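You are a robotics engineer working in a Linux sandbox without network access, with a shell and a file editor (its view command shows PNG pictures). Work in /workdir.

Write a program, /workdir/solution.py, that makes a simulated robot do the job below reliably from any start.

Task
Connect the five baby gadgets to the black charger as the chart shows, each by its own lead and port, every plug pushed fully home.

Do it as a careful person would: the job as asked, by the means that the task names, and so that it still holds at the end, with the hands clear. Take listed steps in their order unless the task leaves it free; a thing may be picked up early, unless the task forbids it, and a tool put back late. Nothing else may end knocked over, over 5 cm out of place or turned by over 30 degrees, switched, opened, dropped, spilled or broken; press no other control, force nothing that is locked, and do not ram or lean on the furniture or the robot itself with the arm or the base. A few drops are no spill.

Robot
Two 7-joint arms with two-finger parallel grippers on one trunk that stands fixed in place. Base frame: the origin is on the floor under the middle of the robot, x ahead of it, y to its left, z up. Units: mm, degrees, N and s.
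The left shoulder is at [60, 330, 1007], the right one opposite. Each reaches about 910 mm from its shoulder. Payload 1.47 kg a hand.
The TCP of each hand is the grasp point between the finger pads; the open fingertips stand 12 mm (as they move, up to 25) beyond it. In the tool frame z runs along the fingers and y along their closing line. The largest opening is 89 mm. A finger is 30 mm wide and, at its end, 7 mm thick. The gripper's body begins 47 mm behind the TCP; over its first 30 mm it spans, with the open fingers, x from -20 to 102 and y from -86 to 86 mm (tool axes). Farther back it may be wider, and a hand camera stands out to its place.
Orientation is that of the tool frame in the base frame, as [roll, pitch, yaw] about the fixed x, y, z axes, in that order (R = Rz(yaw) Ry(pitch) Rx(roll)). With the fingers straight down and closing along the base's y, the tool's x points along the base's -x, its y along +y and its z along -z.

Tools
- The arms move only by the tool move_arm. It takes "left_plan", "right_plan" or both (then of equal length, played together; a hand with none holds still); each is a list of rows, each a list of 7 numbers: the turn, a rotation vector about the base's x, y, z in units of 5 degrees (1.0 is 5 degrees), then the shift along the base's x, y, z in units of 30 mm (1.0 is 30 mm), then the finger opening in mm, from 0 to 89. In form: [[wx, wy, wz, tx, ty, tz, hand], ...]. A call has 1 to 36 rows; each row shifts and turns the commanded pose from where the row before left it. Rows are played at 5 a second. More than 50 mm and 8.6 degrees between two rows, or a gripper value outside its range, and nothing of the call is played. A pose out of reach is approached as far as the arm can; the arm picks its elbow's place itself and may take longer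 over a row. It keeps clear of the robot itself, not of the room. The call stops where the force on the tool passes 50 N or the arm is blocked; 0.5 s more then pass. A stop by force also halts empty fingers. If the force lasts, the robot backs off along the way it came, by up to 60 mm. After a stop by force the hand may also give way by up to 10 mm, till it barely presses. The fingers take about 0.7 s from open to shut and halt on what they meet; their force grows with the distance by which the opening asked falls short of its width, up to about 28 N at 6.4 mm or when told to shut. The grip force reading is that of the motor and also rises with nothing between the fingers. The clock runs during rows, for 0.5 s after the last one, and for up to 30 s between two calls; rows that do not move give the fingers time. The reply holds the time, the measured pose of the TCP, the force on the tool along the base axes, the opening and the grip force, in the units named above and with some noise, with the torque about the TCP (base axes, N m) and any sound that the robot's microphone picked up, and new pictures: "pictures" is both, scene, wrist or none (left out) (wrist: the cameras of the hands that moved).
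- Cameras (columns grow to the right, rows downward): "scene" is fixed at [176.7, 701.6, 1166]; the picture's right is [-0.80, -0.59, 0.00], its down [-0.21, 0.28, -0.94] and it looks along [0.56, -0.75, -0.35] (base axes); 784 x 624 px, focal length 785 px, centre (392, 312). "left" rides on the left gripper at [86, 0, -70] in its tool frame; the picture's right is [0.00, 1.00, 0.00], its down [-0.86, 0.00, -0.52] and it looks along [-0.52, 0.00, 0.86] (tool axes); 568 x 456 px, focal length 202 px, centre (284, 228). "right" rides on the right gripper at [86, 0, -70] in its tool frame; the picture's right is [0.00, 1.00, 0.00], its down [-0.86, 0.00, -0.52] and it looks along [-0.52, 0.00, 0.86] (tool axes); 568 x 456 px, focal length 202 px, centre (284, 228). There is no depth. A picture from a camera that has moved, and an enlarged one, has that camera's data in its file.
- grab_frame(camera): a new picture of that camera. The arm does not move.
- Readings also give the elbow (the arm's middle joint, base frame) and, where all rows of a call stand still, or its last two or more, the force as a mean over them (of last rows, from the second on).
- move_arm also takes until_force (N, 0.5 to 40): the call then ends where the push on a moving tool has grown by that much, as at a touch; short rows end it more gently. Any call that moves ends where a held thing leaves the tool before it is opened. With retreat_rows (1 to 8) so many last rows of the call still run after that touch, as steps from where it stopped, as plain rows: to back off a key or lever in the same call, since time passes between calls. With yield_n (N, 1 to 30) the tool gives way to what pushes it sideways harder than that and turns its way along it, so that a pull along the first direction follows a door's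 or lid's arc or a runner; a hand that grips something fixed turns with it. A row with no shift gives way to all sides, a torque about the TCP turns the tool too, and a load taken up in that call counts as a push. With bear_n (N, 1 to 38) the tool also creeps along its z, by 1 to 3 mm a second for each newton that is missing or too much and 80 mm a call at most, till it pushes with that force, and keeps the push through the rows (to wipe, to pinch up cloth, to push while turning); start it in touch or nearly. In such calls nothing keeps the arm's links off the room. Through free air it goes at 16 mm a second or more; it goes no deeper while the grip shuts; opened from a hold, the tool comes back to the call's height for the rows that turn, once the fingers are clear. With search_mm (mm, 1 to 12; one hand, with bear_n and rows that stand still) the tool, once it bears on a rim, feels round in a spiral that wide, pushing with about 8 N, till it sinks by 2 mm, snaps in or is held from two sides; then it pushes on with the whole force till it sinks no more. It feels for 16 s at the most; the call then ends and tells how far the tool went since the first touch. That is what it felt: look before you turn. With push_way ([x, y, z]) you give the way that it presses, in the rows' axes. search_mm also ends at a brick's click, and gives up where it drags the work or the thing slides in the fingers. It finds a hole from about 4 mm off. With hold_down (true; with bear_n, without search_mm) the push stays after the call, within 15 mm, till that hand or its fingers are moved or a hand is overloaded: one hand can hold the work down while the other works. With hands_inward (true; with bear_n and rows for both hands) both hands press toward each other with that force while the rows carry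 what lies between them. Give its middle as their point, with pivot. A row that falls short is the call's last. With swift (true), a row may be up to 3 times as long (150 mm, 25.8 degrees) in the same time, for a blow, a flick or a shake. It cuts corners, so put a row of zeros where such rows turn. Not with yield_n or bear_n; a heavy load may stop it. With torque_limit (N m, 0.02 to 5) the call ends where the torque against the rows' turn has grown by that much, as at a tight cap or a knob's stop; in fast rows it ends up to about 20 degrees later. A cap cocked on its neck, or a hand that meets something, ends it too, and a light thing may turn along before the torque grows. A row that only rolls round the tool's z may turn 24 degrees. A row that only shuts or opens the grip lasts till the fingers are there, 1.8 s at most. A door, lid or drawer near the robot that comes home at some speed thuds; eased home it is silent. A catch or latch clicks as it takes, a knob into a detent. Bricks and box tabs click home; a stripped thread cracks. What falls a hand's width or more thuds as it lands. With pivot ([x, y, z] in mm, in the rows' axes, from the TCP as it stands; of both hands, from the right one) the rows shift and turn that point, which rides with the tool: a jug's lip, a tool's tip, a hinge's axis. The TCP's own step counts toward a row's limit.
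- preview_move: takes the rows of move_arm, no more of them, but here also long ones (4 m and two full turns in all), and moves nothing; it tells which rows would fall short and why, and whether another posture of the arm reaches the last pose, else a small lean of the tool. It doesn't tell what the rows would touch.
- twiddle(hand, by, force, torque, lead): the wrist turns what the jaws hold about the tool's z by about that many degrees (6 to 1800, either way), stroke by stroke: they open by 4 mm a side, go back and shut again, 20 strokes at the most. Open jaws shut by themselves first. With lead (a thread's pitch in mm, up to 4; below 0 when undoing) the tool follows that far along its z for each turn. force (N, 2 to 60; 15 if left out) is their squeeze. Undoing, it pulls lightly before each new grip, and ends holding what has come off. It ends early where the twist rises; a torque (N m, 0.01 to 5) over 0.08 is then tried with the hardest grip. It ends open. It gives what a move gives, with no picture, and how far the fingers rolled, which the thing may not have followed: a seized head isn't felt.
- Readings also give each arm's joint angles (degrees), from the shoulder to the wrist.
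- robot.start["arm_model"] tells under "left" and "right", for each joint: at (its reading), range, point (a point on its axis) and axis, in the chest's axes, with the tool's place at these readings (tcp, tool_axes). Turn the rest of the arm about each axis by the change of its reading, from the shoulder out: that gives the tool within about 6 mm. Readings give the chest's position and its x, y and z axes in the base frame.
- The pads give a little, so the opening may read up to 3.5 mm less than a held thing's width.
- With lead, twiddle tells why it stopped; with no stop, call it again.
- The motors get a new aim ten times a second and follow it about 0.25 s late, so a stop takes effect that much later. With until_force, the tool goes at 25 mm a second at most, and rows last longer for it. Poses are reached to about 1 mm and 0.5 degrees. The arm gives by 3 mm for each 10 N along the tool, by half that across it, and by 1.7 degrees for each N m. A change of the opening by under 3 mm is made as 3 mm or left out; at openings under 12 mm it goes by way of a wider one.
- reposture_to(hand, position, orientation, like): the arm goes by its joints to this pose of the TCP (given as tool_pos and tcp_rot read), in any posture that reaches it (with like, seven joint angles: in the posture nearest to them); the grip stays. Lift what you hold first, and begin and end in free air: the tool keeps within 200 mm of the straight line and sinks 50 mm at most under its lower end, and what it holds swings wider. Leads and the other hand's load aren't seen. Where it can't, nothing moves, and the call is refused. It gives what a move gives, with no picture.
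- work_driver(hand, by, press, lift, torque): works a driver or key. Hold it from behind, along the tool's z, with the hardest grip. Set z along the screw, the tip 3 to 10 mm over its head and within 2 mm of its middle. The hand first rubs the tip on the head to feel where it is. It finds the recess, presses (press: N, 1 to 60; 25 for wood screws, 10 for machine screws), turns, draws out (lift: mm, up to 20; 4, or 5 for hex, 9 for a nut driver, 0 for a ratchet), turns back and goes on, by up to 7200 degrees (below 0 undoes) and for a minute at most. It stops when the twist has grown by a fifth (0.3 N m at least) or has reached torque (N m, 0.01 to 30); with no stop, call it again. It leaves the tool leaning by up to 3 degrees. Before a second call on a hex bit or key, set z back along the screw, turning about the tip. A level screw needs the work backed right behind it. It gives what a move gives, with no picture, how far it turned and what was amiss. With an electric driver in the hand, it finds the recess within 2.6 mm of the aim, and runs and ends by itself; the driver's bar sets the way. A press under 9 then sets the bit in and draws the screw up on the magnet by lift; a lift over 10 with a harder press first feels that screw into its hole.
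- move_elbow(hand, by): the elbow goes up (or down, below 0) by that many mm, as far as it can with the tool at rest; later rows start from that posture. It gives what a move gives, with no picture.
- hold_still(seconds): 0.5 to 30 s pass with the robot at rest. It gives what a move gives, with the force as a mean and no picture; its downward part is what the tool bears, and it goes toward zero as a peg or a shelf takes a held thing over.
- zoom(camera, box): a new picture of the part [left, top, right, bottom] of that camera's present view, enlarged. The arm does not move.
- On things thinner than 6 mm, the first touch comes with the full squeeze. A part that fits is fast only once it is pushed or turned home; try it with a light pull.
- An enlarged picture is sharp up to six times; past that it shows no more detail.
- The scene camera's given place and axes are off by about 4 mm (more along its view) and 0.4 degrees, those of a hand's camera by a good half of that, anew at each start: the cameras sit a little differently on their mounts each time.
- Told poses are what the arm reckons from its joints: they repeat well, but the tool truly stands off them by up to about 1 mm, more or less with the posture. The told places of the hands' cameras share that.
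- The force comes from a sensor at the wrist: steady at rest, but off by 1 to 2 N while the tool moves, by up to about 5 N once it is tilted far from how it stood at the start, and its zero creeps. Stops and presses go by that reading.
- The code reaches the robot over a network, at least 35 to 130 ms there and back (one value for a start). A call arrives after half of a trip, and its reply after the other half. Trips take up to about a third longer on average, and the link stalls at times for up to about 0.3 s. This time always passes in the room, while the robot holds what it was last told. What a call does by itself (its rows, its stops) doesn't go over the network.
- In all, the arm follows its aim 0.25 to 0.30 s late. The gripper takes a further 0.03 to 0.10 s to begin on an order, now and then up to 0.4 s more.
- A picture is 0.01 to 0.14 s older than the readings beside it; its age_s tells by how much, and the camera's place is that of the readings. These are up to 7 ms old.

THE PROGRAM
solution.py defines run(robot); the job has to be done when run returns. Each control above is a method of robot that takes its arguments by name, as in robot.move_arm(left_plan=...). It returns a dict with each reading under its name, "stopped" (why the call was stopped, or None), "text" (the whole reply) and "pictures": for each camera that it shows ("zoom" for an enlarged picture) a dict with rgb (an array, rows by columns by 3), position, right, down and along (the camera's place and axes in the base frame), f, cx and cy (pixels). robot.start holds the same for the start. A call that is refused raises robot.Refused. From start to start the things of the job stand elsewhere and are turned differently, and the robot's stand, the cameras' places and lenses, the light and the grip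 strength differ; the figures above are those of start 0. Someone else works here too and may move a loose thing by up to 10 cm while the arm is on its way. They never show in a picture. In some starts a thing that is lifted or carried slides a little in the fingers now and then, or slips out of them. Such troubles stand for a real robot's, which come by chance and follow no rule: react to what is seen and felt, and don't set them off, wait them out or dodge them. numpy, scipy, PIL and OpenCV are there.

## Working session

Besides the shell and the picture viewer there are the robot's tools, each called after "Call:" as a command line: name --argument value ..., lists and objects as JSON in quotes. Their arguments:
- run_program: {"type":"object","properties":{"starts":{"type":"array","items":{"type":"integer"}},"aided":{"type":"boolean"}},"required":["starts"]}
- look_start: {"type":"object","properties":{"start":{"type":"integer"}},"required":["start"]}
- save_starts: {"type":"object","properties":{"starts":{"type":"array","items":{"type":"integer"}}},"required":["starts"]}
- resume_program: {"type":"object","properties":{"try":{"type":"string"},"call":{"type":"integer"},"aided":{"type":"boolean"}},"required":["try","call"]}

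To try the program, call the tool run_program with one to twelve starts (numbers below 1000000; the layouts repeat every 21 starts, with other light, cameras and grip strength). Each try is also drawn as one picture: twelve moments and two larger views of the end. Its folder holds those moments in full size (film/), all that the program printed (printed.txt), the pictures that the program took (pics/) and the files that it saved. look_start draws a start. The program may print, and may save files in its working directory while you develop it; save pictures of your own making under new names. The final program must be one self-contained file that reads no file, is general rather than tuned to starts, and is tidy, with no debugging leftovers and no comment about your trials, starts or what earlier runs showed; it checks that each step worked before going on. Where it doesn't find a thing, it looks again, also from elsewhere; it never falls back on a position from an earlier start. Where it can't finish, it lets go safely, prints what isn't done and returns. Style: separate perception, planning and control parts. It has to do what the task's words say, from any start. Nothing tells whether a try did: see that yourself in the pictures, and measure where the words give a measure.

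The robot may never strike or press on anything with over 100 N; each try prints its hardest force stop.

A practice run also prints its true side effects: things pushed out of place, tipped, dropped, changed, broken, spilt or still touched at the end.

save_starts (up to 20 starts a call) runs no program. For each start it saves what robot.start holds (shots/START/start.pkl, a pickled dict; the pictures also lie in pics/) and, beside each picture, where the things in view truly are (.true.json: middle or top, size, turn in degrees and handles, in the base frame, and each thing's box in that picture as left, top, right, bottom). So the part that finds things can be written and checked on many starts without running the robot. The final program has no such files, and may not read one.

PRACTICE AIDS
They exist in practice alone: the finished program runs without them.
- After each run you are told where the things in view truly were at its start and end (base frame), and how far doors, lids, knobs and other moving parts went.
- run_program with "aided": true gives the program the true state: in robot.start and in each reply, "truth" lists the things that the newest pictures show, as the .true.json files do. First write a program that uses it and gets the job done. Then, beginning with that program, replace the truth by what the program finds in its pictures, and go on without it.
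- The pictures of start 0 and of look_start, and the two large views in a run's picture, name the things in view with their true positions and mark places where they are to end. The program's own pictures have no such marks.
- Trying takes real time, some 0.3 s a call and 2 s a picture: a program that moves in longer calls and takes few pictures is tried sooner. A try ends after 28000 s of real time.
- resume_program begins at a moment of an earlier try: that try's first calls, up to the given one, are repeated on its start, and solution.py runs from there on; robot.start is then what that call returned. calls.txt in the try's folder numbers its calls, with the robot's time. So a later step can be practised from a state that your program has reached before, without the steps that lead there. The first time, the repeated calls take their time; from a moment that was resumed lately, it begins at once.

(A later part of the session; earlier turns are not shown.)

```bash
cd /workdir; cat > lg.sh <<'EOF'
#!/bin/bash
# usage: lg.sh run from_call to_call [extra grep -v]
awk -v a=$2 -v b=$3 '{n=substr($1,2)+0} n>=a && n<=b' runs/$1/log.txt | grep -v "dump\|checkpoint\|@ before${4:+\\|$4}" | sed -E 's/np.float64\(([0-9.-]{1,5})[0-9]*\)/\1/g; s/array//g; s/ +/ /g; s/stopped in row [0-9]+ \((left|right) hand\): //; s/the force on the tool changed by as much as.*/UF/; s/Grasp\(pose=//; s/landing_opening/lo/; s/\[ /[/g' | cut -c1-230
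EOF
chmod +x lg.sh; ./lg.sh 012_start0 15 175 "fits\|sockets"
```

```text
[19 21s] seat [724. 83.4 776.9] True [715.5 79.5 790. 0. 24.3 0.1] [-1.7 0.8 0.8]
[22 28s] seat [723. 246.7 777.6] True [715.3 246.3 788.7 0. 24.9 0. ] [-2.5 0.6 0.4]
[25 33s] seat [734.4 361.3 777.6] True [715.3 360.9 789.6 -0. 24.9 -0.1] [-3.9 -0.7 2. ]
[29 41s] seat [739.3 -85.5 777.1] True [715.7 -84.5 789.6 -0.1 24.4 -0. ] [-3.5 -1. 1.4]
[32 47s] seat [738.2 -194.7 777.3] True [715.5 -194.1 789.3 0. 25. -0.4] [-3.6 -0.3 0.8]
[35 53s] seat [721.7 -304.3 777. ] True [715.6 -304.5 790. 0. 24.8 0.3] [-4.5 -0.1 1.3]
[49 67s] likeness [1 0 3 2 4] [55. 94. 93. 92. 95.]
[54 72s] survey ly[681, 70, -86]19 sy[671, 365, 91]15 lr[681, -18, 80]18 sr[632, -309, -99]14 lg[577, 205, 97]18 sg[550, -216, -95]14 lb[646, -93, -84]17 sb[598, 328, 102]13 lp[560, 145, 91]17 sp[566, -298, -92]14
[54 72s] order ly:0.0 lr:0.1 lg:0.2 lp:0.0 lb:0.0 sy:0.0 sb:0.0 sr:0.3 sp:0.1 sg:0.1
[55 72s] pick large yellow plug left 360 (-15, 15) 
[63 89s] touch True -0.67 [-0.5 -0.2 0.6] ([676.2, 75.8, 768.8, 271.8, 4. , 8. ]), opening=30.83, sweep=0, lo=30.83, cost=4.0)
[66 91s] held 18.9 was [5.1 0.6 -25. 0.5 -4.5 -8. ] is [5.6 -0.3 -24.8 0.4 -4.2 -5.8] 0.85
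[72 103s] held 18.9 was [5.6 -0.3 -24.8 0.4 -4.2 -5.8] is [5.7 -0.3 -24.9 -0.1 -3.7 -6.4] 0.64
[72 103s] socket 0 [-0. 0.2 -1. ] 0.97
[73 106s] rehearse [-0.6 0.8 0.1 0.4 -0.2 -0.3]
[74 110s] rehearse [-0.3 -0.6 -0.3 -0.1 -0.5 0. ]
[75 112s] rehearse [0.4 0.8 0.4 -0. 0.2 -0.1]
[76 116s] peck 0.0 0.0 [1. -1.6 -0.5 -0.2 -0.1 -0.2] [-7.6 -0.6 2.8]
[77 119s] peck 0.0 0.6 [1.6 -0.5 -0.9 -0.1 -0.3 0.3] [-4.6 0.3 -0.1]
[78 122s] peck 0.0 -0.6 [1.7 -0.4 -1. -0.1 -0.2 0.3] [-4.8 0.5 1.8]
[79 125s] peck -0.6 0.0 [1.3 -0.8 -0.9 -0.1 -0.2 0.2] [-2.9 0. 0.2]
[80 128s] peck 0.6 0.0 [1.8 0.2 -0.9 -0.1 -0.2 0.3] [-3.1 0.5 0.8]
[81 131s] push 18 False [-2.9 -0.1 -0.6 0.1 -0.5 0.4] [-1.1 0.5 -0.8] 18.9 the force on the tool changed
[82 134s] push 26 True [0.8 -0.6 -1.3 -0.1 0.2 0.2] [-0.7 0.7 -0.7] 18.9 the force on the tool changed
[90 140s] survey sy[660, 366, 60]15 lr[681, -18, 80]18 sr[632, -309, -99]14 lg[576, 206, 98]18 sg[550, -216, -96]14 lb[646, -93, -84]17 sb[598, 328, 101]13 lp[560, 146, 92]18 sp[567, -299, -91]14
[90 140s] order lr:0.1 lg:0.3 lp:0.0 lb:0.0 sy:0.0 sr:0.3 sb:0.0 sp:0.1 sg:0.1
[92 142s] pick large red plug left 0 (-75, -60) 
[100 159s] touch True -0.67 [-0.2 0.1 0.7] ([675.7, -22.2, 768.8, 80. , 4. , -8. ]), opening=30.83, sweep=0, lo=30.83, cost=4.0)
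[103 161s] wide fit [6. 0.1 -23.4 -0.9 -4.8 8. ] 0.45 [10.9 0.1 -28.5 -0.3 1.5 6.5] 0.65
[103 161s] held 18.9 was [5.7 -0.4 -23.3 -0.5 -4.4 7.6] is [10.9 0.1 -28.5 -0.3 1.5 6.5] 0.65
[103 161s] regrip 9.82
[107 166s] held 18.9 was [6.4 0.3 -28.9 -0.3 1.5 6.5] is [6. -0.1 -28.8 0.3 1.9 7.7] 0.64
[117 176s] survey sy[659, 366, 60]15 lr[679, -25, 77]17 sr[631, -316, -98]14 lg[577, 205, 97]18 sg[550, -216, -95]14 lb[646, -93, -84]17 sb[598, 328, 101]13 lp[560, 145, 91]17 sp[566, -298, -91]13
[117 176s] order lr:0.1 lg:0.3 lp:0.0 lb:0.0 sy:0.0 sr:0.3 sp:0.0 sb:0.1 sg:0.1
[119 178s] pick large red plug left 0 (-75, -60) 
[126 189s] touch True -0.05 [-0.6 0.4 1. ] ([675.1, -28.5, 767.3, 77.8, 4. , -4. ]), opening=26.41, sweep=0, lo=26.41, cost=2.8)
[129 191s] held 18.4 was [5.3 0.6 -22.8 0.1 -4. 2.8] is [5.8 0.5 -22.8 -0.6 -4. 2.9] 0.63
[135 204s] held 18.4 was [5.8 0.5 -22.8 -0.6 -4. 2.9] is [5.9 0.1 -22.9 -0.5 -4. 2.5] 0.66
[135 204s] socket 0 [-0. 0.2 -0.2] 0.93
[136 207s] rehearse [-0.1 0.1 -0.4 0.1 -0.1 0. ]
[137 210s] rehearse [0.3 0.1 -0.1 0.1 -0.2 0. ]
[138 213s] peck 0.0 0.0 [1.1 -0. 0.3 0.1 -0.4 0.1] [-6.3 1.8 2.3]
[139 216s] peck 0.0 0.6 [1. -0.1 0.4 0.1 -0.5 0.1] [-5.7 1.9 0.9]
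[140 219s] peck 0.0 -0.6 [1. -0.1 0.3 0.1 -0.4 0.1] [-6. 2.3 2.5]
[141 223s] peck -0.6 0.0 [-0.5 -0.6 0.4 0.1 -0.5 0.1] [-8.2 3. 3.3]
[142 226s] peck 0.6 0.0 [0.6 -0. 0.2 0. -0.3 0. ] [-4. 0.5 1.1]
[143 229s] peck -0.6 0.6 [0.5 -0.4 0.3 0.1 -0.5 0.1] [-5.1 1.9 0.6]
[144 232s] peck 0.6 0.6 [0.3 -0.1 0.3 0. -0.5 0. ] [-3.6 0.3 -0.2]
[145 236s] peck -0.6 -0.6 [-0.6 -0.6 0.2 0.1 -0.4 0. ] [-5.4 1.4 2.1]
[146 239s] peck 0.6 -0.6 [-0.1 -0.1 -0. 0. -0.3 0. ] [-3.2 0. 1.2]
[150 242s] held 18.4 was [5.9 0.1 -22.9 -0.5 -4. 2.5] is [6. 0.2 -22.9 -0.7 -3.9 2.3] 0.69
[150 242s] socket 0 [-0. 0.1 -0.6] 0.92
[151 246s] rehearse [0.3 -0. -0.8 0. -0.3 0.1]
[152 249s] rehearse [-0.4 -0.2 0.3 0.1 0. -0.3]
[153 252s] peck 0.0 0.0 [1.2 -0. 0.7 0. -0.6 0.2] [-6.9 1.4 2.5]
[154 255s] peck 0.0 0.6 [1.2 -0. 0.6 0. -0.5 0.2] [-6.6 1.5 1.8]
[155 258s] peck 0.0 -0.6 [1. -0.1 0.2 0. -0.4 0.2] [-6.7 1.4 2.9]
[156 261s] peck -0.6 0.0 [1. -0.1 0.3 0.1 -0.4 0.2] [-6.2 1.7 2. ]
[157 264s] peck 0.6 0.0 [0.8 0.8 -0. 0.1 -0.4 0.2] [-4.7 1.3 1.7]
[158 268s] peck -0.6 0.6 [0.8 -0. -0. 0.1 -0.4 0.2] [-5.3 1.7 1.3]
[159 271s] peck 0.6 0.6 [1. 0.8 -0. 0. -0.4 0.2] [-4.3 0.9 1.2]
[160 274s] peck -0.6 -0.6 [0.4 -0.3 -0.2 0.1 -0.3 0.2] [-5.3 0.8 2.2]
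[161 277s] peck 0.6 -0.6 [0.4 0.7 -0.4 0. -0.3 0.2] [-3.7 0.6 1.2]
[162 280s] peck 0.0 1.2 [0. 0.3 -0.3 0.1 -0.4 0.2] [-3. 0.8 -0.8]
[163 284s] peck 0.0 -1.2 [0.3 0.3 -0.7 0. -0.3 0.1] [-3.3 0.2 1.7]
[164 287s] peck -0.6 1.2 [-0.5 -0.3 -0.1 0.1 -0.5 0.2] [-2.9 0.9 -1. ]
[165 290s] peck 0.6 1.2 [-0.5 1.3 -0.2 0.1 -0.4 0.2] [-3.2 0.8 -0.7]
[166 293s] peck -0.6 -1.2 [-1.4 -0.4 -0.3 0. -0.3 0.2] [-5.6 2. 3.7]
[167 297s] peck 0.6 -1.2 [-0.5 0.4 -0.3 -0. -0.1 0.1] [-2.6 0. 2.4]
[168 300s] peck 0.0 1.8 [-0.8 0.1 0.2 0. -0.4 0.2] [-1.7 0. -2. ]
[169 303s] peck 0.0 -1.8 [-1.6 0.5 -1.9 0.1 -0.2 0.2] [-2.8 0.9 1.3]
[170 306s] peck -1.2 0.0 [-1.7 -1. -0. 0.1 -0.3 0.2] [-2.9 0.9 1.2]
[171 310s] peck 1.2 0.0 [-1.7 1.3 -0.1 0. -0.2 0.1] [-2.3 0. 0.4]
[172 313s] peck -0.6 1.8 [-2. 0.2 0.3 0.1 -0.4 0.2] [-0.6 0.1 -2.4]
[173 316s] peck 0.6 1.8 [-2.5 0.9 0.6 0.1 -0.3 0.2] [-0.5 0.2 -2. ]
```

```bash
cd /workdir && wc -l src/*.py && cat build.py && cat src/p0_geometry.py src/devtail.py
```

```text
   55 src/devtail.py
   98 src/p0_geometry.py
  202 src/p1_perception.py
  275 src/p2_scene.py
  327 src/p3_planning.py
  249 src/p4_control.py
  424 src/p5_job.py
 1630 total
import sys,glob,re
core=''.join(open(f).read() for f in sorted(glob.glob('src/p[0-9]*.py')))
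a=sys.argv[1:]
if a and a[0]=='final':
    out=''.join(l for l in core.splitlines(True) if not l.rstrip().endswith('#DEV'))
else:
    res='None'
    if len(a)>=2:
        res=[l for l in open(f'runs/{a[0]}/states.txt') if l.split()[0]==a[1]][0].split(' ',1)[1]
    out=core+open('src/devtail.py').read()+f'\nRESUME={res}\n'
    if len(a)>=3: out+=open(a[2]).read()
compile(out,'solution.py','exec'); open('solution.py','w').write(out); print(len(out.splitlines()),'lines')
"""Connects five gadgets to a charger, each by the lead and the port that the chart names.

Units are mm, degrees and N. A pose is (x, y, z, yaw, tilt, roll). In a hand's own frame x points
the way a held plug points, y along the closing line and z up the fingers; in a plug's own frame
x points to its metal tip and z up.
"""
from dataclasses import dataclass, field
from functools import lru_cache

import cv2
import numpy as np
from scipy.optimize import least_squares, linear_sum_assignment
from scipy.spatial.transform import Rotation


# ---------------------------------------------------------------------------------------------
# Geometry and dimensions
# ---------------------------------------------------------------------------------------------

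TOOL_TO_HAND = np.diag([-1.0, 1.0, -1.0])
CAMERA_MOUNT = np.array([[0.0, 0.8563, 0.5165, -85.5],
                         [1.0, 0.0, 0.0, 0.0],
                         [0.0, 0.5165, -0.8563, 70.0],
                         [0.0, 0.0, 0.0, 1.0]])
PICTURE_SIZE = np.array([568, 456])
WIDE_OPEN = 89.0
FINGER_REACH = 24.7
FINGER_HALF_WIDTH = 15.0
FINGER_THICKNESS = 7.0

PLUG_LENGTH = 28.0
PLUG_THICKNESS = 12.0
PLUG_WIDTH = {"large": 18.0, "small": 14.0}
PLUG_ROUNDING = 1.8
CABLE_THICKNESS = 4.0
SOCKET_HEIGHT = 37.0
PORT_PITCH = 38.0
SOCKET_SIZE = {"port": (13.0, 5.5), "flat": (9.0, 3.4), "round": (6.3, 6.3)}
TIP_LENGTH = {"port": 9.0, "flat": 6.5, "round": 10.0}


@dataclass(frozen=True)
class Shape:
    """A plug's body, as it lies."""
    size: str
    on_side: bool = False

    @property
    def width(self):
        return PLUG_THICKNESS if self.on_side else PLUG_WIDTH[self.size]

    @property
    def height(self):
        return PLUG_WIDTH[self.size] if self.on_side else PLUG_THICKNESS


class Setback(Exception):
    """A step did not work out; the job may try it again."""


def frame(x=0.0, y=0.0, z=0.0, yaw=0.0, tilt=0.0, roll=0.0):
    matrix = np.eye(4)
    matrix[:3, :3] = Rotation.from_euler("ZXY", [yaw, roll, -tilt], degrees=True).as_matrix()
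    matrix[:3, 3] = x, y, z
    return matrix


def unwrap(angle, near, period=360.0):
    return near + (angle - near + period / 2) % period - period / 2


def pose_of(matrix, near_yaw=0.0):
    yaw, roll, pitch = Rotation.from_matrix(matrix[:3, :3]).as_euler("ZXY", degrees=True)
    return np.array([*matrix[:3, 3], unwrap(yaw, near_yaw), -pitch, roll])


def shifted(pose, x=0.0, y=0.0, z=0.0, yaw=0.0, tilt=0.0, roll=0.0):
    return np.asarray(pose, float) + [x, y, z, yaw, tilt, roll]


def advanced(pose, ahead, up=0.0):
    """The pose, moved level along its own heading, and up."""
    return shifted(pose, *(ahead * frame(yaw=pose[3])[:2, 0]), up)


def transform(matrix, points):
    return np.asarray(points, float) @ matrix[:3, :3].T + matrix[:3, 3]


def unit(vectors):
    return vectors / np.linalg.norm(vectors, axis=-1, keepdims=True)


def disc(diameter):
    size = int(diameter) // 2 * 2 + 1
    return cv2.getStructuringElement(cv2.MORPH_ELLIPSE, (size, size))




import pickle as _pk, io as _io, sys as _sys, base64 as _b64, traceback as _tb
np.set_printoptions(suppress=True, linewidth=250, precision=1)
_S = dict(n=0, calls=0, t=0)
def _plain(o):
    if isinstance(o, (list, tuple)): return [_plain(x) for x in o]
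    if isinstance(o, dict): return {k: _plain(v) for k, v in o.items()}
    if isinstance(o, View): return dict(_c='View', **{**vars(o), 'rgb': cv2.imencode('.png', o.rgb, [cv2.IMWRITE_PNG_COMPRESSION, 1])[1]})
    if hasattr(o, '__dataclass_fields__'): return dict(_c=type(o).__name__, **_plain(vars(o)))
    return o
def note(*a):
    with open('log.txt', 'a') as f: print(f"[{_S['calls']} {_S['t']:.0f}s]", *[round(x, 2) if isinstance(x, float) else x for x in a], file=f)
def mark(s): note('  @', s)
def dump(name, **k):
    _S['n'] += 1; _pk.dump(_plain(k), open('d%03d_%s.pkl' % (_S['n'], name), 'wb')); note('    dump', _S['n'], name)
def extra(r): return [x for x in r['text'].split('\n') if not x.startswith(('left_', 'right_', 'chest', 't:'))]
def _state(job):
    ix = lambda k: [i for i, s in enumerate(job.bench.sockets) if s is k][0]
    return dict(corr={s: a.correction.tolist() for s, a in job.arms.items()}, table=float(job.bench.table), sockets=[(s.position.tolist(), s.kind) for s in job.bench.sockets],
                conn=[(c.colour, c.size, ix(c.socket), ix(c.other_socket), c.home, c.tries) for c in job.connections], lengths={k: float(v) for k, v in job.lengths.items()})
def checkpoint(job):
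    with open('states.txt', 'a') as f: print(_S['calls'], repr(_state(job)), file=f)
    note('== checkpoint')
def restore(job):
    if RESUME is None: return False
    for s, c in RESUME['corr'].items(): job.arms[s].correction = np.array(c)
    job.bench = Bench(RESUME['table'], [Socket(np.array(p), k) for p, k in RESUME['sockets']]); so = job.bench.sockets
    job.connections = [Connection(c, z, so[i], so[j], h, 0) for c, z, i, j, h, t in RESUME['conn']]
    job.lengths.update(RESUME.get('lengths', {}))
    return True
class _Proxy:
    def __init__(s, r): s._r = r; s.start = dict(r.start); s.Refused = r.Refused
    def __getattr__(s, n):
        f = getattr(s._r, n)
        def g(**k):
            try: r = f(**k)
            finally: _S['calls'] += 1
            _S['t'] = r.get('t', _S['t']) or _S['t']
            if 'heard' in r.get('text', '') and 'heard: snap\n' not in r['text']+'\n': note('  HEARD', [x for x in r['text'].split('\n') if 'heard' in x])
            return r
        return g
_run = run
_print = print
def print(*a, **k):
    if 'file' not in k: note('PRINT', *a)
    _print(*a, **k)
def run(robot):
    p = _Proxy(robot)
    if RESUME is not None:
        p.start['pictures'] = {h: dict(f=202.2, cx=284.0, cy=228.0) for h in ('left', 'right')}
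        if 'left_tool_pos' not in p.start: p.start.update({k: v for k, v in robot.hold_still(seconds=0.5).items() if k != 'pictures'})
    try: _run(p)
    except Exception:
        note(_tb.format_exc()); raise
```

```bash
cd /workdir && cat src/p4_control.py
```

```text
# ---------------------------------------------------------------------------------------------
# Control
# ---------------------------------------------------------------------------------------------

# The most that a row shifts and turns.
BRISK, CAREFUL, SLOW, CREEP, INCHING = (42, 8.2), (24, 7), (5, 3), (2, 1), (1.2, 1)
ROUGH_PREVIEW = (120, 45)
ROWS_PER_CALL = 36


def rows_between(start, end, opening, count):
    frames = [frame(*pose) for pose in np.linspace(start, end, count + 1)]
    return [[*(Rotation.from_matrix(b[:3, :3] @ a[:3, :3].T).as_rotvec(degrees=True) / 5).tolist(),
             *((b[:3, 3] - a[:3, 3]) / 30).tolist(), float(opening)] for a, b in zip(frames, frames[1:])]


def row_count(start, end, pace):
    change = np.subtract(end, start)
    return int(max(1, np.ceil(np.linalg.norm(change[:3]) / pace[0]), np.ceil(np.abs(change[3:]).sum() / pace[1])))


class Arm:
    """One arm with its gripper and camera."""

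    def __init__(self, robot, name):
        self.robot, self.name = robot, name
        self.side = 1 if name == "left" else -1
        self.correction = np.eye(4)
        self.opening = WIDE_OPEN
        self.reply = robot.start
        self.pose = np.zeros(6)
        self.take_bearing()

    def read(self, quantity):
        return np.array(self.reply[f"{self.name}_{quantity}"], float)

    def measured(self, near_yaw):
        matrix = frame(*self.read("tool_pos"))
        matrix[:3, :3] = Rotation.from_euler("xyz", self.read("tcp_rot"), degrees=True).as_matrix() @ TOOL_TO_HAND
        return pose_of(matrix, near_yaw)

    def take_bearing(self):
        """Sets the pose from the readings, with the yaw counted as the last joint is wound."""
        self.pose = self.measured(self.side * (self.read("joint angles")[6] + 180))

    @property
    def width(self):
        return float(self.read("grip_width"))

    @property
    def holds_plug(self):
        return self.opening == 0 and self.width > PLUG_THICKNESS - 3

    def rows(self, path, pace):
        return [row for start, end in zip([self.pose, *path], path)
                for row in rows_between(start, end, self.opening, row_count(start, end, pace))]

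    def still_rows(self, count):
        return [[0.0] * 6 + [float(self.opening)]] * count

    def ran_to(self, goal):
        """Takes over the outcome of rows that lead to the goal; tells whether all were played."""
        if self.reply["stopped"]:
            self.take_bearing()
            return False
        self.pose = np.array(goal, float)
        return True

    def arrived(self, goal):
        """As ran_to, but also asks that the hand is really there."""
        off = np.abs(self.measured(goal[3]) - goal)
        if self.ran_to(goal) and off[:3].max() < 5 and off[3:].max() < 3:
            return True
        note("  short", self.name, np.array(goal), self.measured(goal[3]), str(self.reply["stopped"])[:90], self.read("ft_force"), self.read("joint angles"))  #DEV
        self.take_bearing()
        return False

    def play(self, rows, **options):
        for first in range(0, len(rows), ROWS_PER_CALL):
            self.reply = self.robot.move_arm(**{f"{self.name}_plan": rows[first:first + ROWS_PER_CALL]}, **options)
            if self.reply["stopped"]:
                break

    def move(self, *path, pace=BRISK, opening=None, settle=0):
        """Moves through free air."""
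        self.opening = self.opening if opening is None else opening
        self.play(self.rows(path, pace) + self.still_rows(settle))
        if not self.arrived(path[-1]):
            raise Setback(f"the {self.name} hand did not get where it should")

    def press(self, *path, pace, settle=0):
        """Moves where something may hold the hand back by a few millimetres."""
        self.play(self.rows(path, pace) + self.still_rows(settle))
        if not self.ran_to(path[-1]):
            note("  press stopped", self.reply["stopped"])  #DEV
            raise Setback(f"the {self.name} hand was stopped")

    def feel(self, *path, force, pace):
        """Moves along the path till something pushes back; tells whether anything did."""
        self.play(self.rows(path, pace), until_force=force)
        return not self.ran_to(path[-1])

    def grip(self, opening):
        self.opening = opening
        self.play(self.still_rows(2))

    def can_follow(self, *path):
        rows = self.rows(path, ROUGH_PREVIEW)
        try:
            text = self.robot.preview_move(**{f"{self.name}_plan": rows})["text"]
        except self.robot.Refused as refusal:
            note("  preview refused", refusal)  #DEV
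            return False
        if "fall short" in text: note("  preview", self.name, text[:260])  #DEV
        return "fall short" not in text

    def reposture(self, pose):
        """Goes to the pose by the joints, into the plain posture with the elbow up."""
        hand = frame(*pose)
        wrist = transform(hand, (0, 0, WRIST_BEHIND_HAND))[:2] - SHOULDER * [1, self.side]
        inward = -self.side * np.degrees(np.arctan2(wrist[1], wrist[0]))
        like = [inward + 10, 20, -10, 105, 0, 55, np.clip(self.side * pose[3] + inward - 180, -170, 170)]
        orientation = Rotation.from_matrix(hand[:3, :3] @ TOOL_TO_HAND).as_euler("xyz", degrees=True)
        try:
            self.reply = self.robot.reposture_to(hand=self.name, position=[float(v) for v in pose[:3]],
                                                 orientation=orientation.tolist(), like=[float(v) for v in like])
        except self.robot.Refused as refusal:
            note("  reposture refused", refusal)  #DEV
            return False
        note("  reposture", self.name, self.read("joint angles"), self.reply["t"])  #DEV
        self.take_bearing()
        return True

    def look(self, point=None, zoom=1.0):
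        """A picture from the hand's camera, enlarged about a point of the room."""
        if point is None:
            picture = self.robot.grab_frame(camera=self.name)["pictures"][self.name]
        else:
            whole = self.robot.start["pictures"][self.name]
            camera = frame(*self.pose) @ self.correction @ CAMERA_MOUNT
            middle = View(None, camera, None, whole["f"], np.array([whole["cx"], whole["cy"]])).project(point)
            half = PICTURE_SIZE / zoom / 2
            middle = np.clip(middle, half, PICTURE_SIZE - half)
            box = [int(round(edge)) for edge in (*(middle - half), *(middle + half))]
            picture = self.robot.zoom(camera=self.name, box=box)["pictures"]["zoom"]
        return View.from_picture(picture, self.correction)

    def look_closely(self, point, zoom):
        """As look, for a hand at rest, whose pose is then taken from the picture's data."""
        view = self.look(point, zoom)
        self.pose = pose_of(view.hand, self.pose[3])
        return view


def move_together(goals, settle=0):
    """Moves each arm of {arm: pose} at once; gives the arms that did not arrive."""
    count = max(row_count(arm.pose, goal, BRISK) for arm, goal in goals.items())
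    plans = {arm: rows_between(arm.pose, goal, arm.opening, count) + arm.still_rows(settle)
             for arm, goal in goals.items()}
    robot = next(iter(goals)).robot
    for first in range(0, count + settle, ROWS_PER_CALL):
        reply = robot.move_arm(**{f"{arm.name}_plan": rows[first:first + ROWS_PER_CALL] for arm, rows in plans.items()})
        if reply["stopped"]:
            break
    for arm in goals:
        arm.reply = reply
    return [arm for arm, goal in goals.items() if not arm.arrived(goal)]


class Hold:
    """A plug between an arm's fingers."""

    def __init__(self, arm, colour, shape, in_hand):
        self.arm, self.colour, self.shape, self.in_hand = arm, colour, shape, in_hand
        self.lag = np.zeros(6)

    @property
    def plug(self):
        return pose_of(frame(*self.arm.pose) @ frame(*self.in_hand), self.arm.pose[3])

    @property
    def sticks_out(self):
        """How far the plug's body stands out ahead of the fingers."""
        corner = transform(np.linalg.inv(frame(*self.in_hand)), (FINGER_HALF_WIDTH, 0, -FINGER_REACH))
        return PLUG_LENGTH / 2 - corner[0]

    @property
    def is_sound(self):
        """Whether the plug sits well enough in the fingers to be pushed home."""
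        lean = -self.in_hand[4] - GRASP_TILT[self.shape.size]
        return 1.5 < self.sticks_out < 12 and self.in_hand[2] > -FINGER_REACH - 2.5 and -4 < lean < 14

    def hand_for(self, plug_frame, near_yaw):
        return pose_of(plug_frame @ np.linalg.inv(frame(*self.in_hand)), near_yaw)

    def measure(self, view):
        """Finds the plug's pose in the hand from a picture."""
        excess = self.arm.width - self.shape.width
        if not -1.5 < excess < 3:
            note("  width", self.arm.width)  #DEV
            raise Setback("the fingers are not closed on the plug alone")
        square = excess < 0.3
        expected = self.in_hand * (1, 0, 1, 0, 1, not square)
        pose, support = fit_held_plug(view, self.colour, self.shape, expected, square)
        note("  held", self.arm.width, "was", self.in_hand, "is", pose, support); dump("held", view=view, colour=self.colour, shape=self.shape, was=self.in_hand, pose=pose, width=self.arm.width)  #DEV
        if support < 0.3:
            raise Setback("the plug can't be made out between the fingers")
        self.in_hand = pose

    def approach(self, near, far):
        """Comes to near and on to far, always the same way round so that the joints' play repeats."""
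        arm = self.arm
        near, far = near - self.lag, far - self.lag
        clear = shifted(arm.pose, x=min(near[0] - arm.pose[0], 0))
        turning = shifted(near, x=-3.5, y=-3)
        arm.press(clear, turning, turning, near, *np.linspace(near, far, 5), pace=SLOW, settle=2)
        return arm.measured(far[3])

    def find_opening(self, hand_at, tip, offsets):
        """Sets the tip on the socket at one offset after another; gives the one at which it went in."""
        self.lag = np.zeros(6)
        for _ in range(3):
            error = self.approach(hand_at(tip + 6), hand_at(tip + 2)) - hand_at(tip + 2)
            self.lag += error
            note("  rehearse", error)  #DEV
            if np.abs(error[1:3]).max() < 0.3:
                break
        for aside, up in offsets:
            offset = shifted(np.zeros(6), y=aside, z=up)
            reached = self.approach(hand_at(tip + 3) + offset, hand_at(tip - 3.6) + offset) - hand_at(tip)
            note("  peck", round(aside, 1), round(up, 1), reached, self.arm.read("ft_force"))  #DEV
            if reached[0] > 1.8:
                return offset
        return None

    def push_home(self, home):
        """Pushes straight in, harder and harder; tells whether the plug is then fast in its socket."""
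        arm = self.arm
        for force in (18, 26, 34):
            arm.feel(shifted(home - self.lag, x=force / 2.5), force=force, pace=INCHING)
            snapped = "snap" in arm.reply["text"]
            note("  push", force, snapped, arm.measured(home[3]) - home, arm.read("ft_force"), arm.width, str(arm.reply["stopped"])[:60])  #DEV
            if snapped:
                return True
            if arm.measured(home[3])[0] < home[0] - 4:
                return False
        return False
```

```bash
cd /workdir && cat src/p5_job.py
```

```text
# ---------------------------------------------------------------------------------------------
# The job
# ---------------------------------------------------------------------------------------------

MOST_TRIES = 4


class Job:
    def __init__(self, robot):
        self.robot = robot
        self.arms = {1: Arm(robot, "left"), -1: Arm(robot, "right")}
        self.bench = None
        self.connections = []
        self.lengths = dict.fromkeys(LEAD_COLOURS, 250.0)
        self.sized_plugs = []
        self.idle_surveys = 0
        self.row_in_doubt = False

    # Getting to know the table

    def place_hands(self, poses, settle=0):
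        """Brings the hands of {side: pose} to these poses in free air, however their yaw is wound."""
        goals = {}
        for side, pose in poses.items():
            arm = self.arms[side]
            goal = shifted(pose, yaw=unwrap(pose[3], arm.pose[3]) - pose[3])
            goals[arm] = goal if strain(side, goal) < 0.6 else np.array(pose, float)
        for arm in move_together(goals, settle):
            if not arm.reposture(poses[arm.side]):
                raise Setback(f"the {arm.name} hand can't reach its lookout")

    def get_bearings(self):
        """Checks the cameras against the fingers and finds the height of the table."""
        height = min(arm.pose[2] for arm in self.arms.values()) - 40
        unchecked, table = list(self.arms.values()), None
        for ahead, aside in ((550, 210), (510, 150), (590, 270), (550, 100)):
            for side, arm in self.arms.items():
                arm.reposture(np.array([ahead, side * aside, height, 0, -20, 0]))
            self.place_hands({side: (ahead, side * aside, height, 0, -20, 0) for side in self.arms}, settle=1)
            for arm in list(unchecked):
                view = arm.look(transform(frame(*arm.pose), (0, 0, 5)), 2.25)
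                correction = camera_correction(view, arm.width)
                note("correction", arm.name, None if correction is None else pose_of(correction)); dump("cal", view=view, op=arm.read("grip_width"))  #DEV
                if correction is not None:
                    arm.correction = correction
                    unchecked.remove(arm)
            table = table_height(*(arm.look() for arm in self.arms.values()))
            note("table", table)  #DEV
            if table is not None and not unchecked:
                return table
        raise Setback("the leads or the fingers could not be made out")

    def scan_row(self, table, ahead, middle, ports=5, gadgets=5):
        """Finds so many empty sockets from a few places along the row."""
        for back, shift in ((0, 0), (35, 40), (-25, -40), (70, -20)):
            views = []
            for step in (-140, 0, 140):
                self.place_hands({side: (ahead - 115 - back, middle + shift + side * 210 + step, table + 190, 0, 12, 0)
                                  for side in self.arms}, settle=1)
                views += [arm.look((ahead, arm.pose[1], table + 10), 2.0) for arm in self.arms.values()]
            found = Bench(table, find_sockets(views, table))
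            note("sockets", *[(k.kind[0], k.position.round(1).tolist()) for k in found.sockets]); dump("row", views=views, table=table)  #DEV
            if len(found.ports) == ports and len(found.gadgets) == gadgets:
                return found
            if found.sockets:
                ahead = np.median([socket.position[0] for socket in found.sockets])
        raise Setback("not all sockets were found")

    def update_row(self):
        """Measures the empty sockets anew."""
        bench = self.bench
        taken = [connection.socket for connection in self.connections if connection.home]
        empty = Bench(bench.table, [socket for socket in bench.sockets if socket not in taken])
        found = self.scan_row(bench.table, bench.line[1], bench.middle, len(empty.ports), len(empty.gadgets))
        shifts = [new.position - old.position for old, new in zip(empty.ports, found.ports)]
        for socket in bench.ports:
            if shifts and socket in taken:
                socket.position = socket.position + np.mean(shifts, axis=0)
        for old, new in zip(empty.ports + empty.gadgets, found.ports + found.gadgets):
            old.position, old.kind, old.label = new.position, new.kind, new.label

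    def make_room(self, arm, poses):
        """Moves the other hand out of the way of these poses."""
        other = self.arms[-arm.side]
        nearest = max(other.side * pose[1] for pose in poses)
        if other.side * other.pose[1] < nearest + 290:
            self.place_hands({other.side: self.lookout(other.side, other.side * (nearest + 300))})

    def lookout(self, side, y=None):
        y = self.bench.middle + side * 250 if y is None else y
        return np.array([self.bench.face(y) - 50, y, self.bench.table + 230, 0, -5, 0])

    def seat(self, position):
        """Slides a gadget, or the charger, back till it stands square against the rail."""
        x, y, _ = position
        arm = self.arms[1 if y > 0 else -1]
        before = np.array([x - 42, y, self.bench.table + 49, unwrap(0, arm.pose[3]), 25, 0])
        above = shifted(before, x=-25, z=45)
        self.make_room(arm, [before])
        arm.move(shifted(above, z=max(arm.pose[2] - above[2] - 60, 0)), above, before, opening=40)
        seated = arm.feel(shifted(before, x=150), force=20, pace=(4, 1))
        note("  seat", position, seated, arm.pose, arm.read("ft_force"))  #DEV
        arm.move(shifted(arm.pose, x=-12), above)

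    def square_row(self, sockets):
        """Seats the things that these sockets belong to, and again any that still stand out."""
        bench = self.bench
        for _ in range(3):
            taken = [connection.socket for connection in self.connections if connection.home]
            things = [socket for socket in bench.gadgets if socket in sockets and socket not in taken]
            if any(port in sockets for port in bench.ports):
                things += [port for port in sorted(bench.ports, key=lambda port: port is not bench.ports[2])
                           if port not in taken][:1]
            if not things:
                return
            for side, arm in self.arms.items():
                for socket in sorted(things, key=lambda socket: abs(socket.position[1])):
                    if (socket.position[1] > 0) == (side > 0):
                        self.seat(socket.position)
                self.withdraw(arm)
            self.update_row()
            sockets = [socket for socket in bench.sockets if bench.stands_out(socket)]

    def withdraw(self, arm):
        """Takes a hand up and away from the things on the table, and opens it."""
        if arm.pose[2] < self.bench.table + 150:
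            clear = raised(arm.pose, max(self.bench.table + 60 - arm.pose[2], 0))
            back = min(self.bench.face(clear[1]) - 70, clear[0])
            arm.move(clear, np.array([back, clear[1], self.bench.table + 170, clear[3], 5, 0]))
        arm.opening = WIDE_OPEN

    def read_connections(self):
        arm, bench = self.arms[1], self.bench
        y = bench.ports[2].position[1]
        for aside, up, tilt in ((70, 330, 42), (130, 350, 45), (20, 310, 48)):
            pose = np.array([bench.face(y) - 75, y + aside, bench.table + up, 0, tilt, 0])
            self.make_room(arm, [pose])
            self.place_hands({1: pose})
            view = arm.look((bench.face(y) + 190, y, bench.table + 220), 2.0)
            dump("chart", view=view)  #DEV
            chart = read_chart(view)
            connections = chart and assign_sockets(chart, bench)
            if connections:
                return connections
        raise Setback("the chart could not be read")

    def survey(self):
        """Maps the leads on the table; gives the map and {open connection: its plug's sighting}."""
        bench = self.bench
        aside, back = ((0, 0), (60, 25), (-60, -15))[self.idle_surveys % 3]
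        self.place_hands({side: shifted(self.lookout(side), x=-back, y=aside) for side in self.arms})
        views = [arm.look((bench.face(arm.pose[1]) - 120, arm.pose[1] + aside, bench.table), 2.4)
                 for arm in self.arms.values() for aside in (-150, 150)]
        face = bench.face(bench.middle)
        table_map = TableMap(views, bench.table, (face - 260, bench.middle - 560), (face - 4, bench.middle + 560))
        loose = {}
        for colour in LEAD_COLOURS:
            loose.update(self.match_plugs(colour, table_map))
        note("survey", *[f"{c.size[0]}{c.colour[0]}{s.pose[[0, 1, 3]].round().astype(int).tolist()}{s.breadth:.0f}" for c, s in loose.items()]); dump("survey", views=views, bench=bench, connections=self.connections)  #DEV
        return table_map, loose

    def match_plugs(self, colour, table_map):
        """Matches a lead's loose plugs to its open connections; reopens one whose plug has come out."""
        ends = [connection for connection in self.connections if connection.colour == colour]
        seen = [sighting for sighting in table_map.plugs(colour)
                if not any(end.home and table_map.shadows(sighting, end.seat) for end in ends)]
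        for end in ends:
            if end.home and not table_map.shows(colour, end.seat): note("  not seen at home", end)  #DEV
            if end.home and len(seen) > sum(not e.home for e in ends) and not table_map.shows(colour, end.seat):
                end.home = False
        waiting = [end for end in ends if not end.home]

        def mismatch(end, sighting):
            sizes = [size for known, place, size in self.sized_plugs
                     if known == colour and np.linalg.norm(place - sighting.pose[:2]) < 15]
            return ((PLUG_WIDTH[sizes[-1]] if sizes else sighting.breadth - 0.5) - PLUG_WIDTH[end.size]) ** 2

        costs = np.array([[mismatch(end, sighting) for sighting in seen] for end in waiting], float)
        pairs = zip(*linear_sum_assignment(costs.reshape(len(waiting), len(seen))))
        matched = {waiting[row]: seen[column] for row, column in pairs}
        if len(matched) == 2:
            first, second = (sighting.pose[:2] for sighting in matched.values())
            self.lengths[colour] = max(self.lengths[colour], np.linalg.norm(first - second))
        return matched

    # Taking a plug up

    def choose_arm(self, path):
        """The arm for a path, and the whole turns to add to the path's yaw."""
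        for side, turn in ways_to_reach(path[1:]):
            arm = self.arms[side]
            wound = [shifted(pose, yaw=turn) for pose in path]
            self.make_room(arm, wound)
            if arm.can_follow(*wound):
                return arm, turn
        raise Setback("neither arm reaches")

    def drag_clear(self, plug):
        """Sets the fingertips on a plug that lies too near a gadget, and slides it away from there."""
        table = self.bench.table
        pose = np.array([*plug[:2], 0, 90, 0, -35])
        tips = transform(frame(*pose), hand_hull(0)[:4])
        edge = tips[np.argsort(tips[:, 2])[:2]].mean(axis=0)
        pose[:3] += (*plug[:2], table + PLUG_THICKNESS) - edge
        if plug[1] < 0:
            pose[[3, 5]] *= -1
        path = [raised(pose, 190), raised(pose, 20), pose, shifted(pose, x=-45)]
        arm, turn = self.choose_arm(path)
        high, over, pose, _ = (shifted(step, yaw=turn) for step in path)
        arm.move(high, over, opening=0.0, settle=1)
        touched = arm.feel(shifted(pose, z=10), shifted(pose, z=-6), force=4, pace=CREEP)
        note("  drag", touched, arm.pose - pose, arm.read("ft_force"))  #DEV
        if touched:
            arm.press(shifted(arm.pose, z=-2), shifted(arm.pose, x=-45, z=-2), pace=SLOW)
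            note("  dragged", arm.read("ft_force")); dump("drag", view=arm.look(plug[:3], 3))  #DEV

    def inspect(self, arm, connection, plug, grasp):
        """Looks at a plug from above and from close by; gives its shape and pose, and the leads round it."""
        bench, colour = self.bench, connection.colour
        arm.move(shifted(raised(grasp.pose, 110), z=60), raised(grasp.pose, 110), opening=50, settle=1)
        views = [arm.look(plug[:3], 2.8)]
        near = TableMap(views, bench.table, plug[:2] - 110, np.minimum(plug[:2] + 110, (bench.face(plug[1]) - 3, np.inf)))
        seen = [s for s in near.plugs(colour) if np.linalg.norm(s.pose[:2] - plug[:2]) < 25]
        if not seen:
            dump("lost", views=views, plug=plug, colour=colour, bench=bench)  #DEV
            raise Setback("it is no longer where it was")
        sighting = seen[0]
        sighting.pose[3] = unwrap(sighting.pose[3], plug[3], 180)
        shape, plug, _ = fit_lying_plug(views, sighting)
        over = plan_grasp(plug, shape, GRASP_TILT[shape.size], bench, np.zeros((0, 2)))
        if over is not None:
            arm.move(raised(over.pose, 30), opening=over.opening + 8, settle=2)
            views.append(arm.look_closely(plug[:3], 5.0))
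        shape, plug, support = fit_lying_plug(views, sighting)
        dump("lying", views=views, sighting=sighting, bench=bench, shape=shape, plug=plug)  #DEV
        if support < 0.35:
            raise Setback("it can't be made out")
        self.sized_plugs.append((colour, plug[:2], shape.size))
        return shape, plug, other_leads(near, colour)

    def put_fingers_round(self, arm, grasp):
        """Lowers the fingers to the table, and sweeps them back along the plug if the grasp says so."""
        landing = grasp.landing
        arm.move(raised(landing, 30), opening=grasp.landing_opening, pace=CAREFUL)
        arm.move(raised(landing, 16), pace=CAREFUL)
        touched = arm.feel(raised(landing, -4), force=3, pace=CREEP)
        height = arm.measured(landing[3])[2] - landing[2]
        note("  touch", touched, height, arm.read("ft_force"), grasp)  #DEV
        if height > (2.2 if grasp.sweep else 5.5):
            raise Setback("the fingers came down on something")
        level = shifted(landing, z=arm.pose[2] - landing[2] + 0.5 if touched else 0)
        arm.press(level, pace=CREEP)
        if grasp.sweep:
            arm.grip(grasp.opening)
            blocked = arm.feel(advanced(level, -grasp.sweep), force=7, pace=SLOW)
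            note("  sweep", blocked, arm.pose - grasp.pose, arm.read("ft_force"))  #DEV
            if blocked:
                raise Setback("the fingers were held up beside it")

    def close_on(self, arm, colour, shape, plug, opening):
        """Grips the plug between the fingers, once more if it doesn't sit where it should."""
        for last in (False, False, True):
            arm.grip(0.0)
            view = arm.look_closely(transform(frame(*arm.pose), (0, 0, -FINGER_REACH)), 5.0)
            hold = Hold(arm, colour, shape, pose_of(np.linalg.inv(view.hand) @ frame(*plug)))
            hold.measure(view)
            plug = hold.plug
            if lies_across(view, colour, shape, plug):
                raise Setback("another lead lies on it")
            if last or 2.5 < hold.sticks_out < 8:
                return hold
            note("  regrip", hold.sticks_out)  #DEV
            arm.grip(opening)
            arm.press(advanced(arm.pose, hold.sticks_out - PLUG_STICKS_OUT), pace=CREEP, settle=1)

    def tip_over(self, arm, grasp, way):
        """With the fingers round a plug that lies on its side, wipes it over onto its broad face."""
        across = way * frame(yaw=arm.pose[3])[:2, 1]
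        touching = shifted(arm.pose, *(across * (grasp.opening - PLUG_THICKNESS) / 2))
        arm.press(touching, shifted(touching, *(across * 18), 13), pace=CREEP)

    # Carrying it and plugging it in

    def carry(self, arm, goal):
        """Carries a plug to the goal, ready to stop if its lead catches on anything."""
        for waypoint in carry_path(arm.pose, goal, self.bench):
            for last in (False, True):
                if not arm.feel(waypoint, force=4, pace=CAREFUL):
                    break
                note("  carry stopped", arm.pose, arm.read("ft_force"), arm.width, arm.reply["stopped"])  #DEV
                if not arm.holds_plug:
                    raise Setback("it slipped out of the fingers")
                if last:
                    raise Setback("its lead caught on something")

    def lay_down(self, arm, pose):
        """Lays the plug on the table, with the hand in about this pose, and lets go."""
        if arm.pose[2] > pose[2] + 12:
            back = min(self.bench.face(arm.pose[1]) - 60 - arm.pose[0], 0)
            arm.press(shifted(arm.pose, x=back), pace=SLOW)
            if arm.holds_plug:
                arm.feel(*carry_path(arm.pose, shifted(pose, z=14), self.bench), force=8, pace=CAREFUL)
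            if arm.holds_plug:
                arm.feel(shifted(arm.pose, z=pose[2] - arm.pose[2]), force=3, pace=(4, 1))
        arm.grip(arm.width + 12)

    def plug_in(self, hold, socket, turn):
        arm, bench = hold.arm, self.bench
        position, tip = socket.position, TIP_LENGTH[socket.kind]

        def hand_at(gap):
            return hold.hand_for(plug_in_socket(position, bench.yaw, gap), turn)

        self.carry(arm, hand_at(tip + STAND_OFF))
        pattern = feeling_pattern()
        for offsets in (pattern[:9], pattern[:21], pattern):
            arm.move(hand_at(tip + STAND_OFF), pace=SLOW, settle=2)
            view = arm.look_closely(0.6 * hold.plug[:3] + 0.4 * socket.position, 4.6)
            hold.measure(view)
            if not hold.is_sound:
                raise Setback("it has shifted in the fingers")
            position = refine_socket(view, socket, bench.yaw)
            if position is None:
                self.row_in_doubt = True
                raise Setback("its socket is not where it was")
            mark("before push")  #DEV
            offset = hold.find_opening(hand_at, tip, offsets)
            if offset is not None and hold.push_home(hand_at(0) + offset):
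                arm.grip(arm.width + 8)
                arm.move(pose_of(frame(*arm.pose) @ frame(z=25), turn), pace=CAREFUL)
                return
            dump("missed", view=arm.look(position, 6))  #DEV
            arm.press(shifted(arm.pose, x=-20), pace=SLOW)
        raise Setback("it did not go into its socket")

    def handle(self, connection, sighting, shift, only_move):
        """One try at a plug: it ends at home, or lying better, shifted that far, for the next try."""
        bench, colour = self.bench, connection.colour
        plug = shifted(sighting.pose, yaw=unwound_yaw(connection, sighting.pose[3]) - sighting.pose[3])
        tilt = GRASP_TILT[connection.size]
        grasp = plan_grasp(plug, Shape(connection.size), tilt, bench, np.zeros((0, 2)))
        if grasp is None:
            return self.drag_clear(plug)
        goal = pose_of(plug_in_socket(connection.socket.position, bench.yaw, STAND_OFF + 10)
                       @ np.linalg.inv(frame(*plug)) @ frame(*grasp.pose))
        onward = [shifted(grasp.pose, *shift)] if only_move else \
            [*carry_path(grasp.pose, goal, bench), shifted(goal, x=STAND_OFF + 14)]
        arm, turn = self.choose_arm([raised(grasp.pose, 170), grasp.pose, *onward])
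        note("pick", connection, arm.name, turn, shift, "MOVE" * only_move)  #DEV
        plug[3] += turn
        grasp.pose[3] += turn
        shape, plug, others = self.inspect(arm, connection, plug, grasp)
        must_turn = shape.on_side and connection.socket.kind != "round"
        if shape.size != connection.size and not shape.on_side:
            raise Setback("the plug looked at was the lead's other one")
        grasp = plan_grasp(plug, shape, 0 if must_turn else tilt, bench, others, connection.failed_sweeps)
        if grasp is None:
            self.withdraw(arm)
            return self.drag_clear(plug)
        connection.failed_sweeps.append(grasp.sweep)
        self.put_fingers_round(arm, grasp)
        if must_turn or shape.size != connection.size:
            connection.failed_sweeps.clear()
            toward_robot = np.sign(np.sin(np.radians(plug[3]))) or 1
            return self.tip_over(arm, grasp, toward_robot * (-1) ** (connection.tries + 1))
        hold = self.close_on(arm, colour, shape, plug, grasp.opening)
        connection.failed_sweeps.clear()
        spare = shifted(arm.pose, *shift)
        try:
            arm.press(advanced(arm.pose, -10, 5), raised(advanced(arm.pose, -10), 22), pace=SLOW)
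            if hold.is_sound and not only_move:
                self.plug_in(hold, connection.socket, turn)
                connection.home = True
        finally:
            if not connection.home:
                self.lay_down(arm, spare)

    # The whole

    def prepare(self):
        table = self.get_bearings()
        self.bench = self.scan_row(table, 690, 0)
        self.bench.table = np.mean([socket.position[2] for socket in self.bench.sockets]) - SOCKET_HEIGHT
        self.square_row(self.bench.sockets)
        self.connections = self.read_connections()

    def step(self):
        """Surveys the table and deals with one plug; tells whether there is more to do."""
        checkpoint(self)  #DEV
        if self.row_in_doubt:
            self.row_in_doubt = False
            self.update_row()
            self.square_row([socket for socket in self.bench.sockets if self.bench.stands_out(socket)])
        table_map, loose = self.survey()
        loose = {connection: sighting for connection, sighting in loose.items() if connection.tries < MOST_TRIES}
        if not loose:
            self.idle_surveys += 1
            return self.idle_surveys < 4 and not all(connection.home for connection in self.connections)
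        forecast = Forecast(loose, self.connections, table_map, self.bench, self.lengths)
        obstacle = forecast.in_the_way()
        connection = obstacle or forecast.order[0]
        connection.tries += 1
        connection.moves += connection is obstacle
        try:
            self.handle(connection, loose[connection], forecast.free_place(connection), connection is obstacle)
        except Setback as setback:
            connection.setbacks += 1
            print(f"{connection}: {setback}")
        for arm in self.arms.values():
            if arm.holds_plug:
                arm.grip(arm.width + 12)
            self.withdraw(arm)
        return True


def run(robot):
    job = Job(robot)
    if not restore(job):  #DEV
        job.prepare()
    while job.step():
        pass
    note("DONE", [str(c) for c in job.connections if not c.home])  #DEV
```

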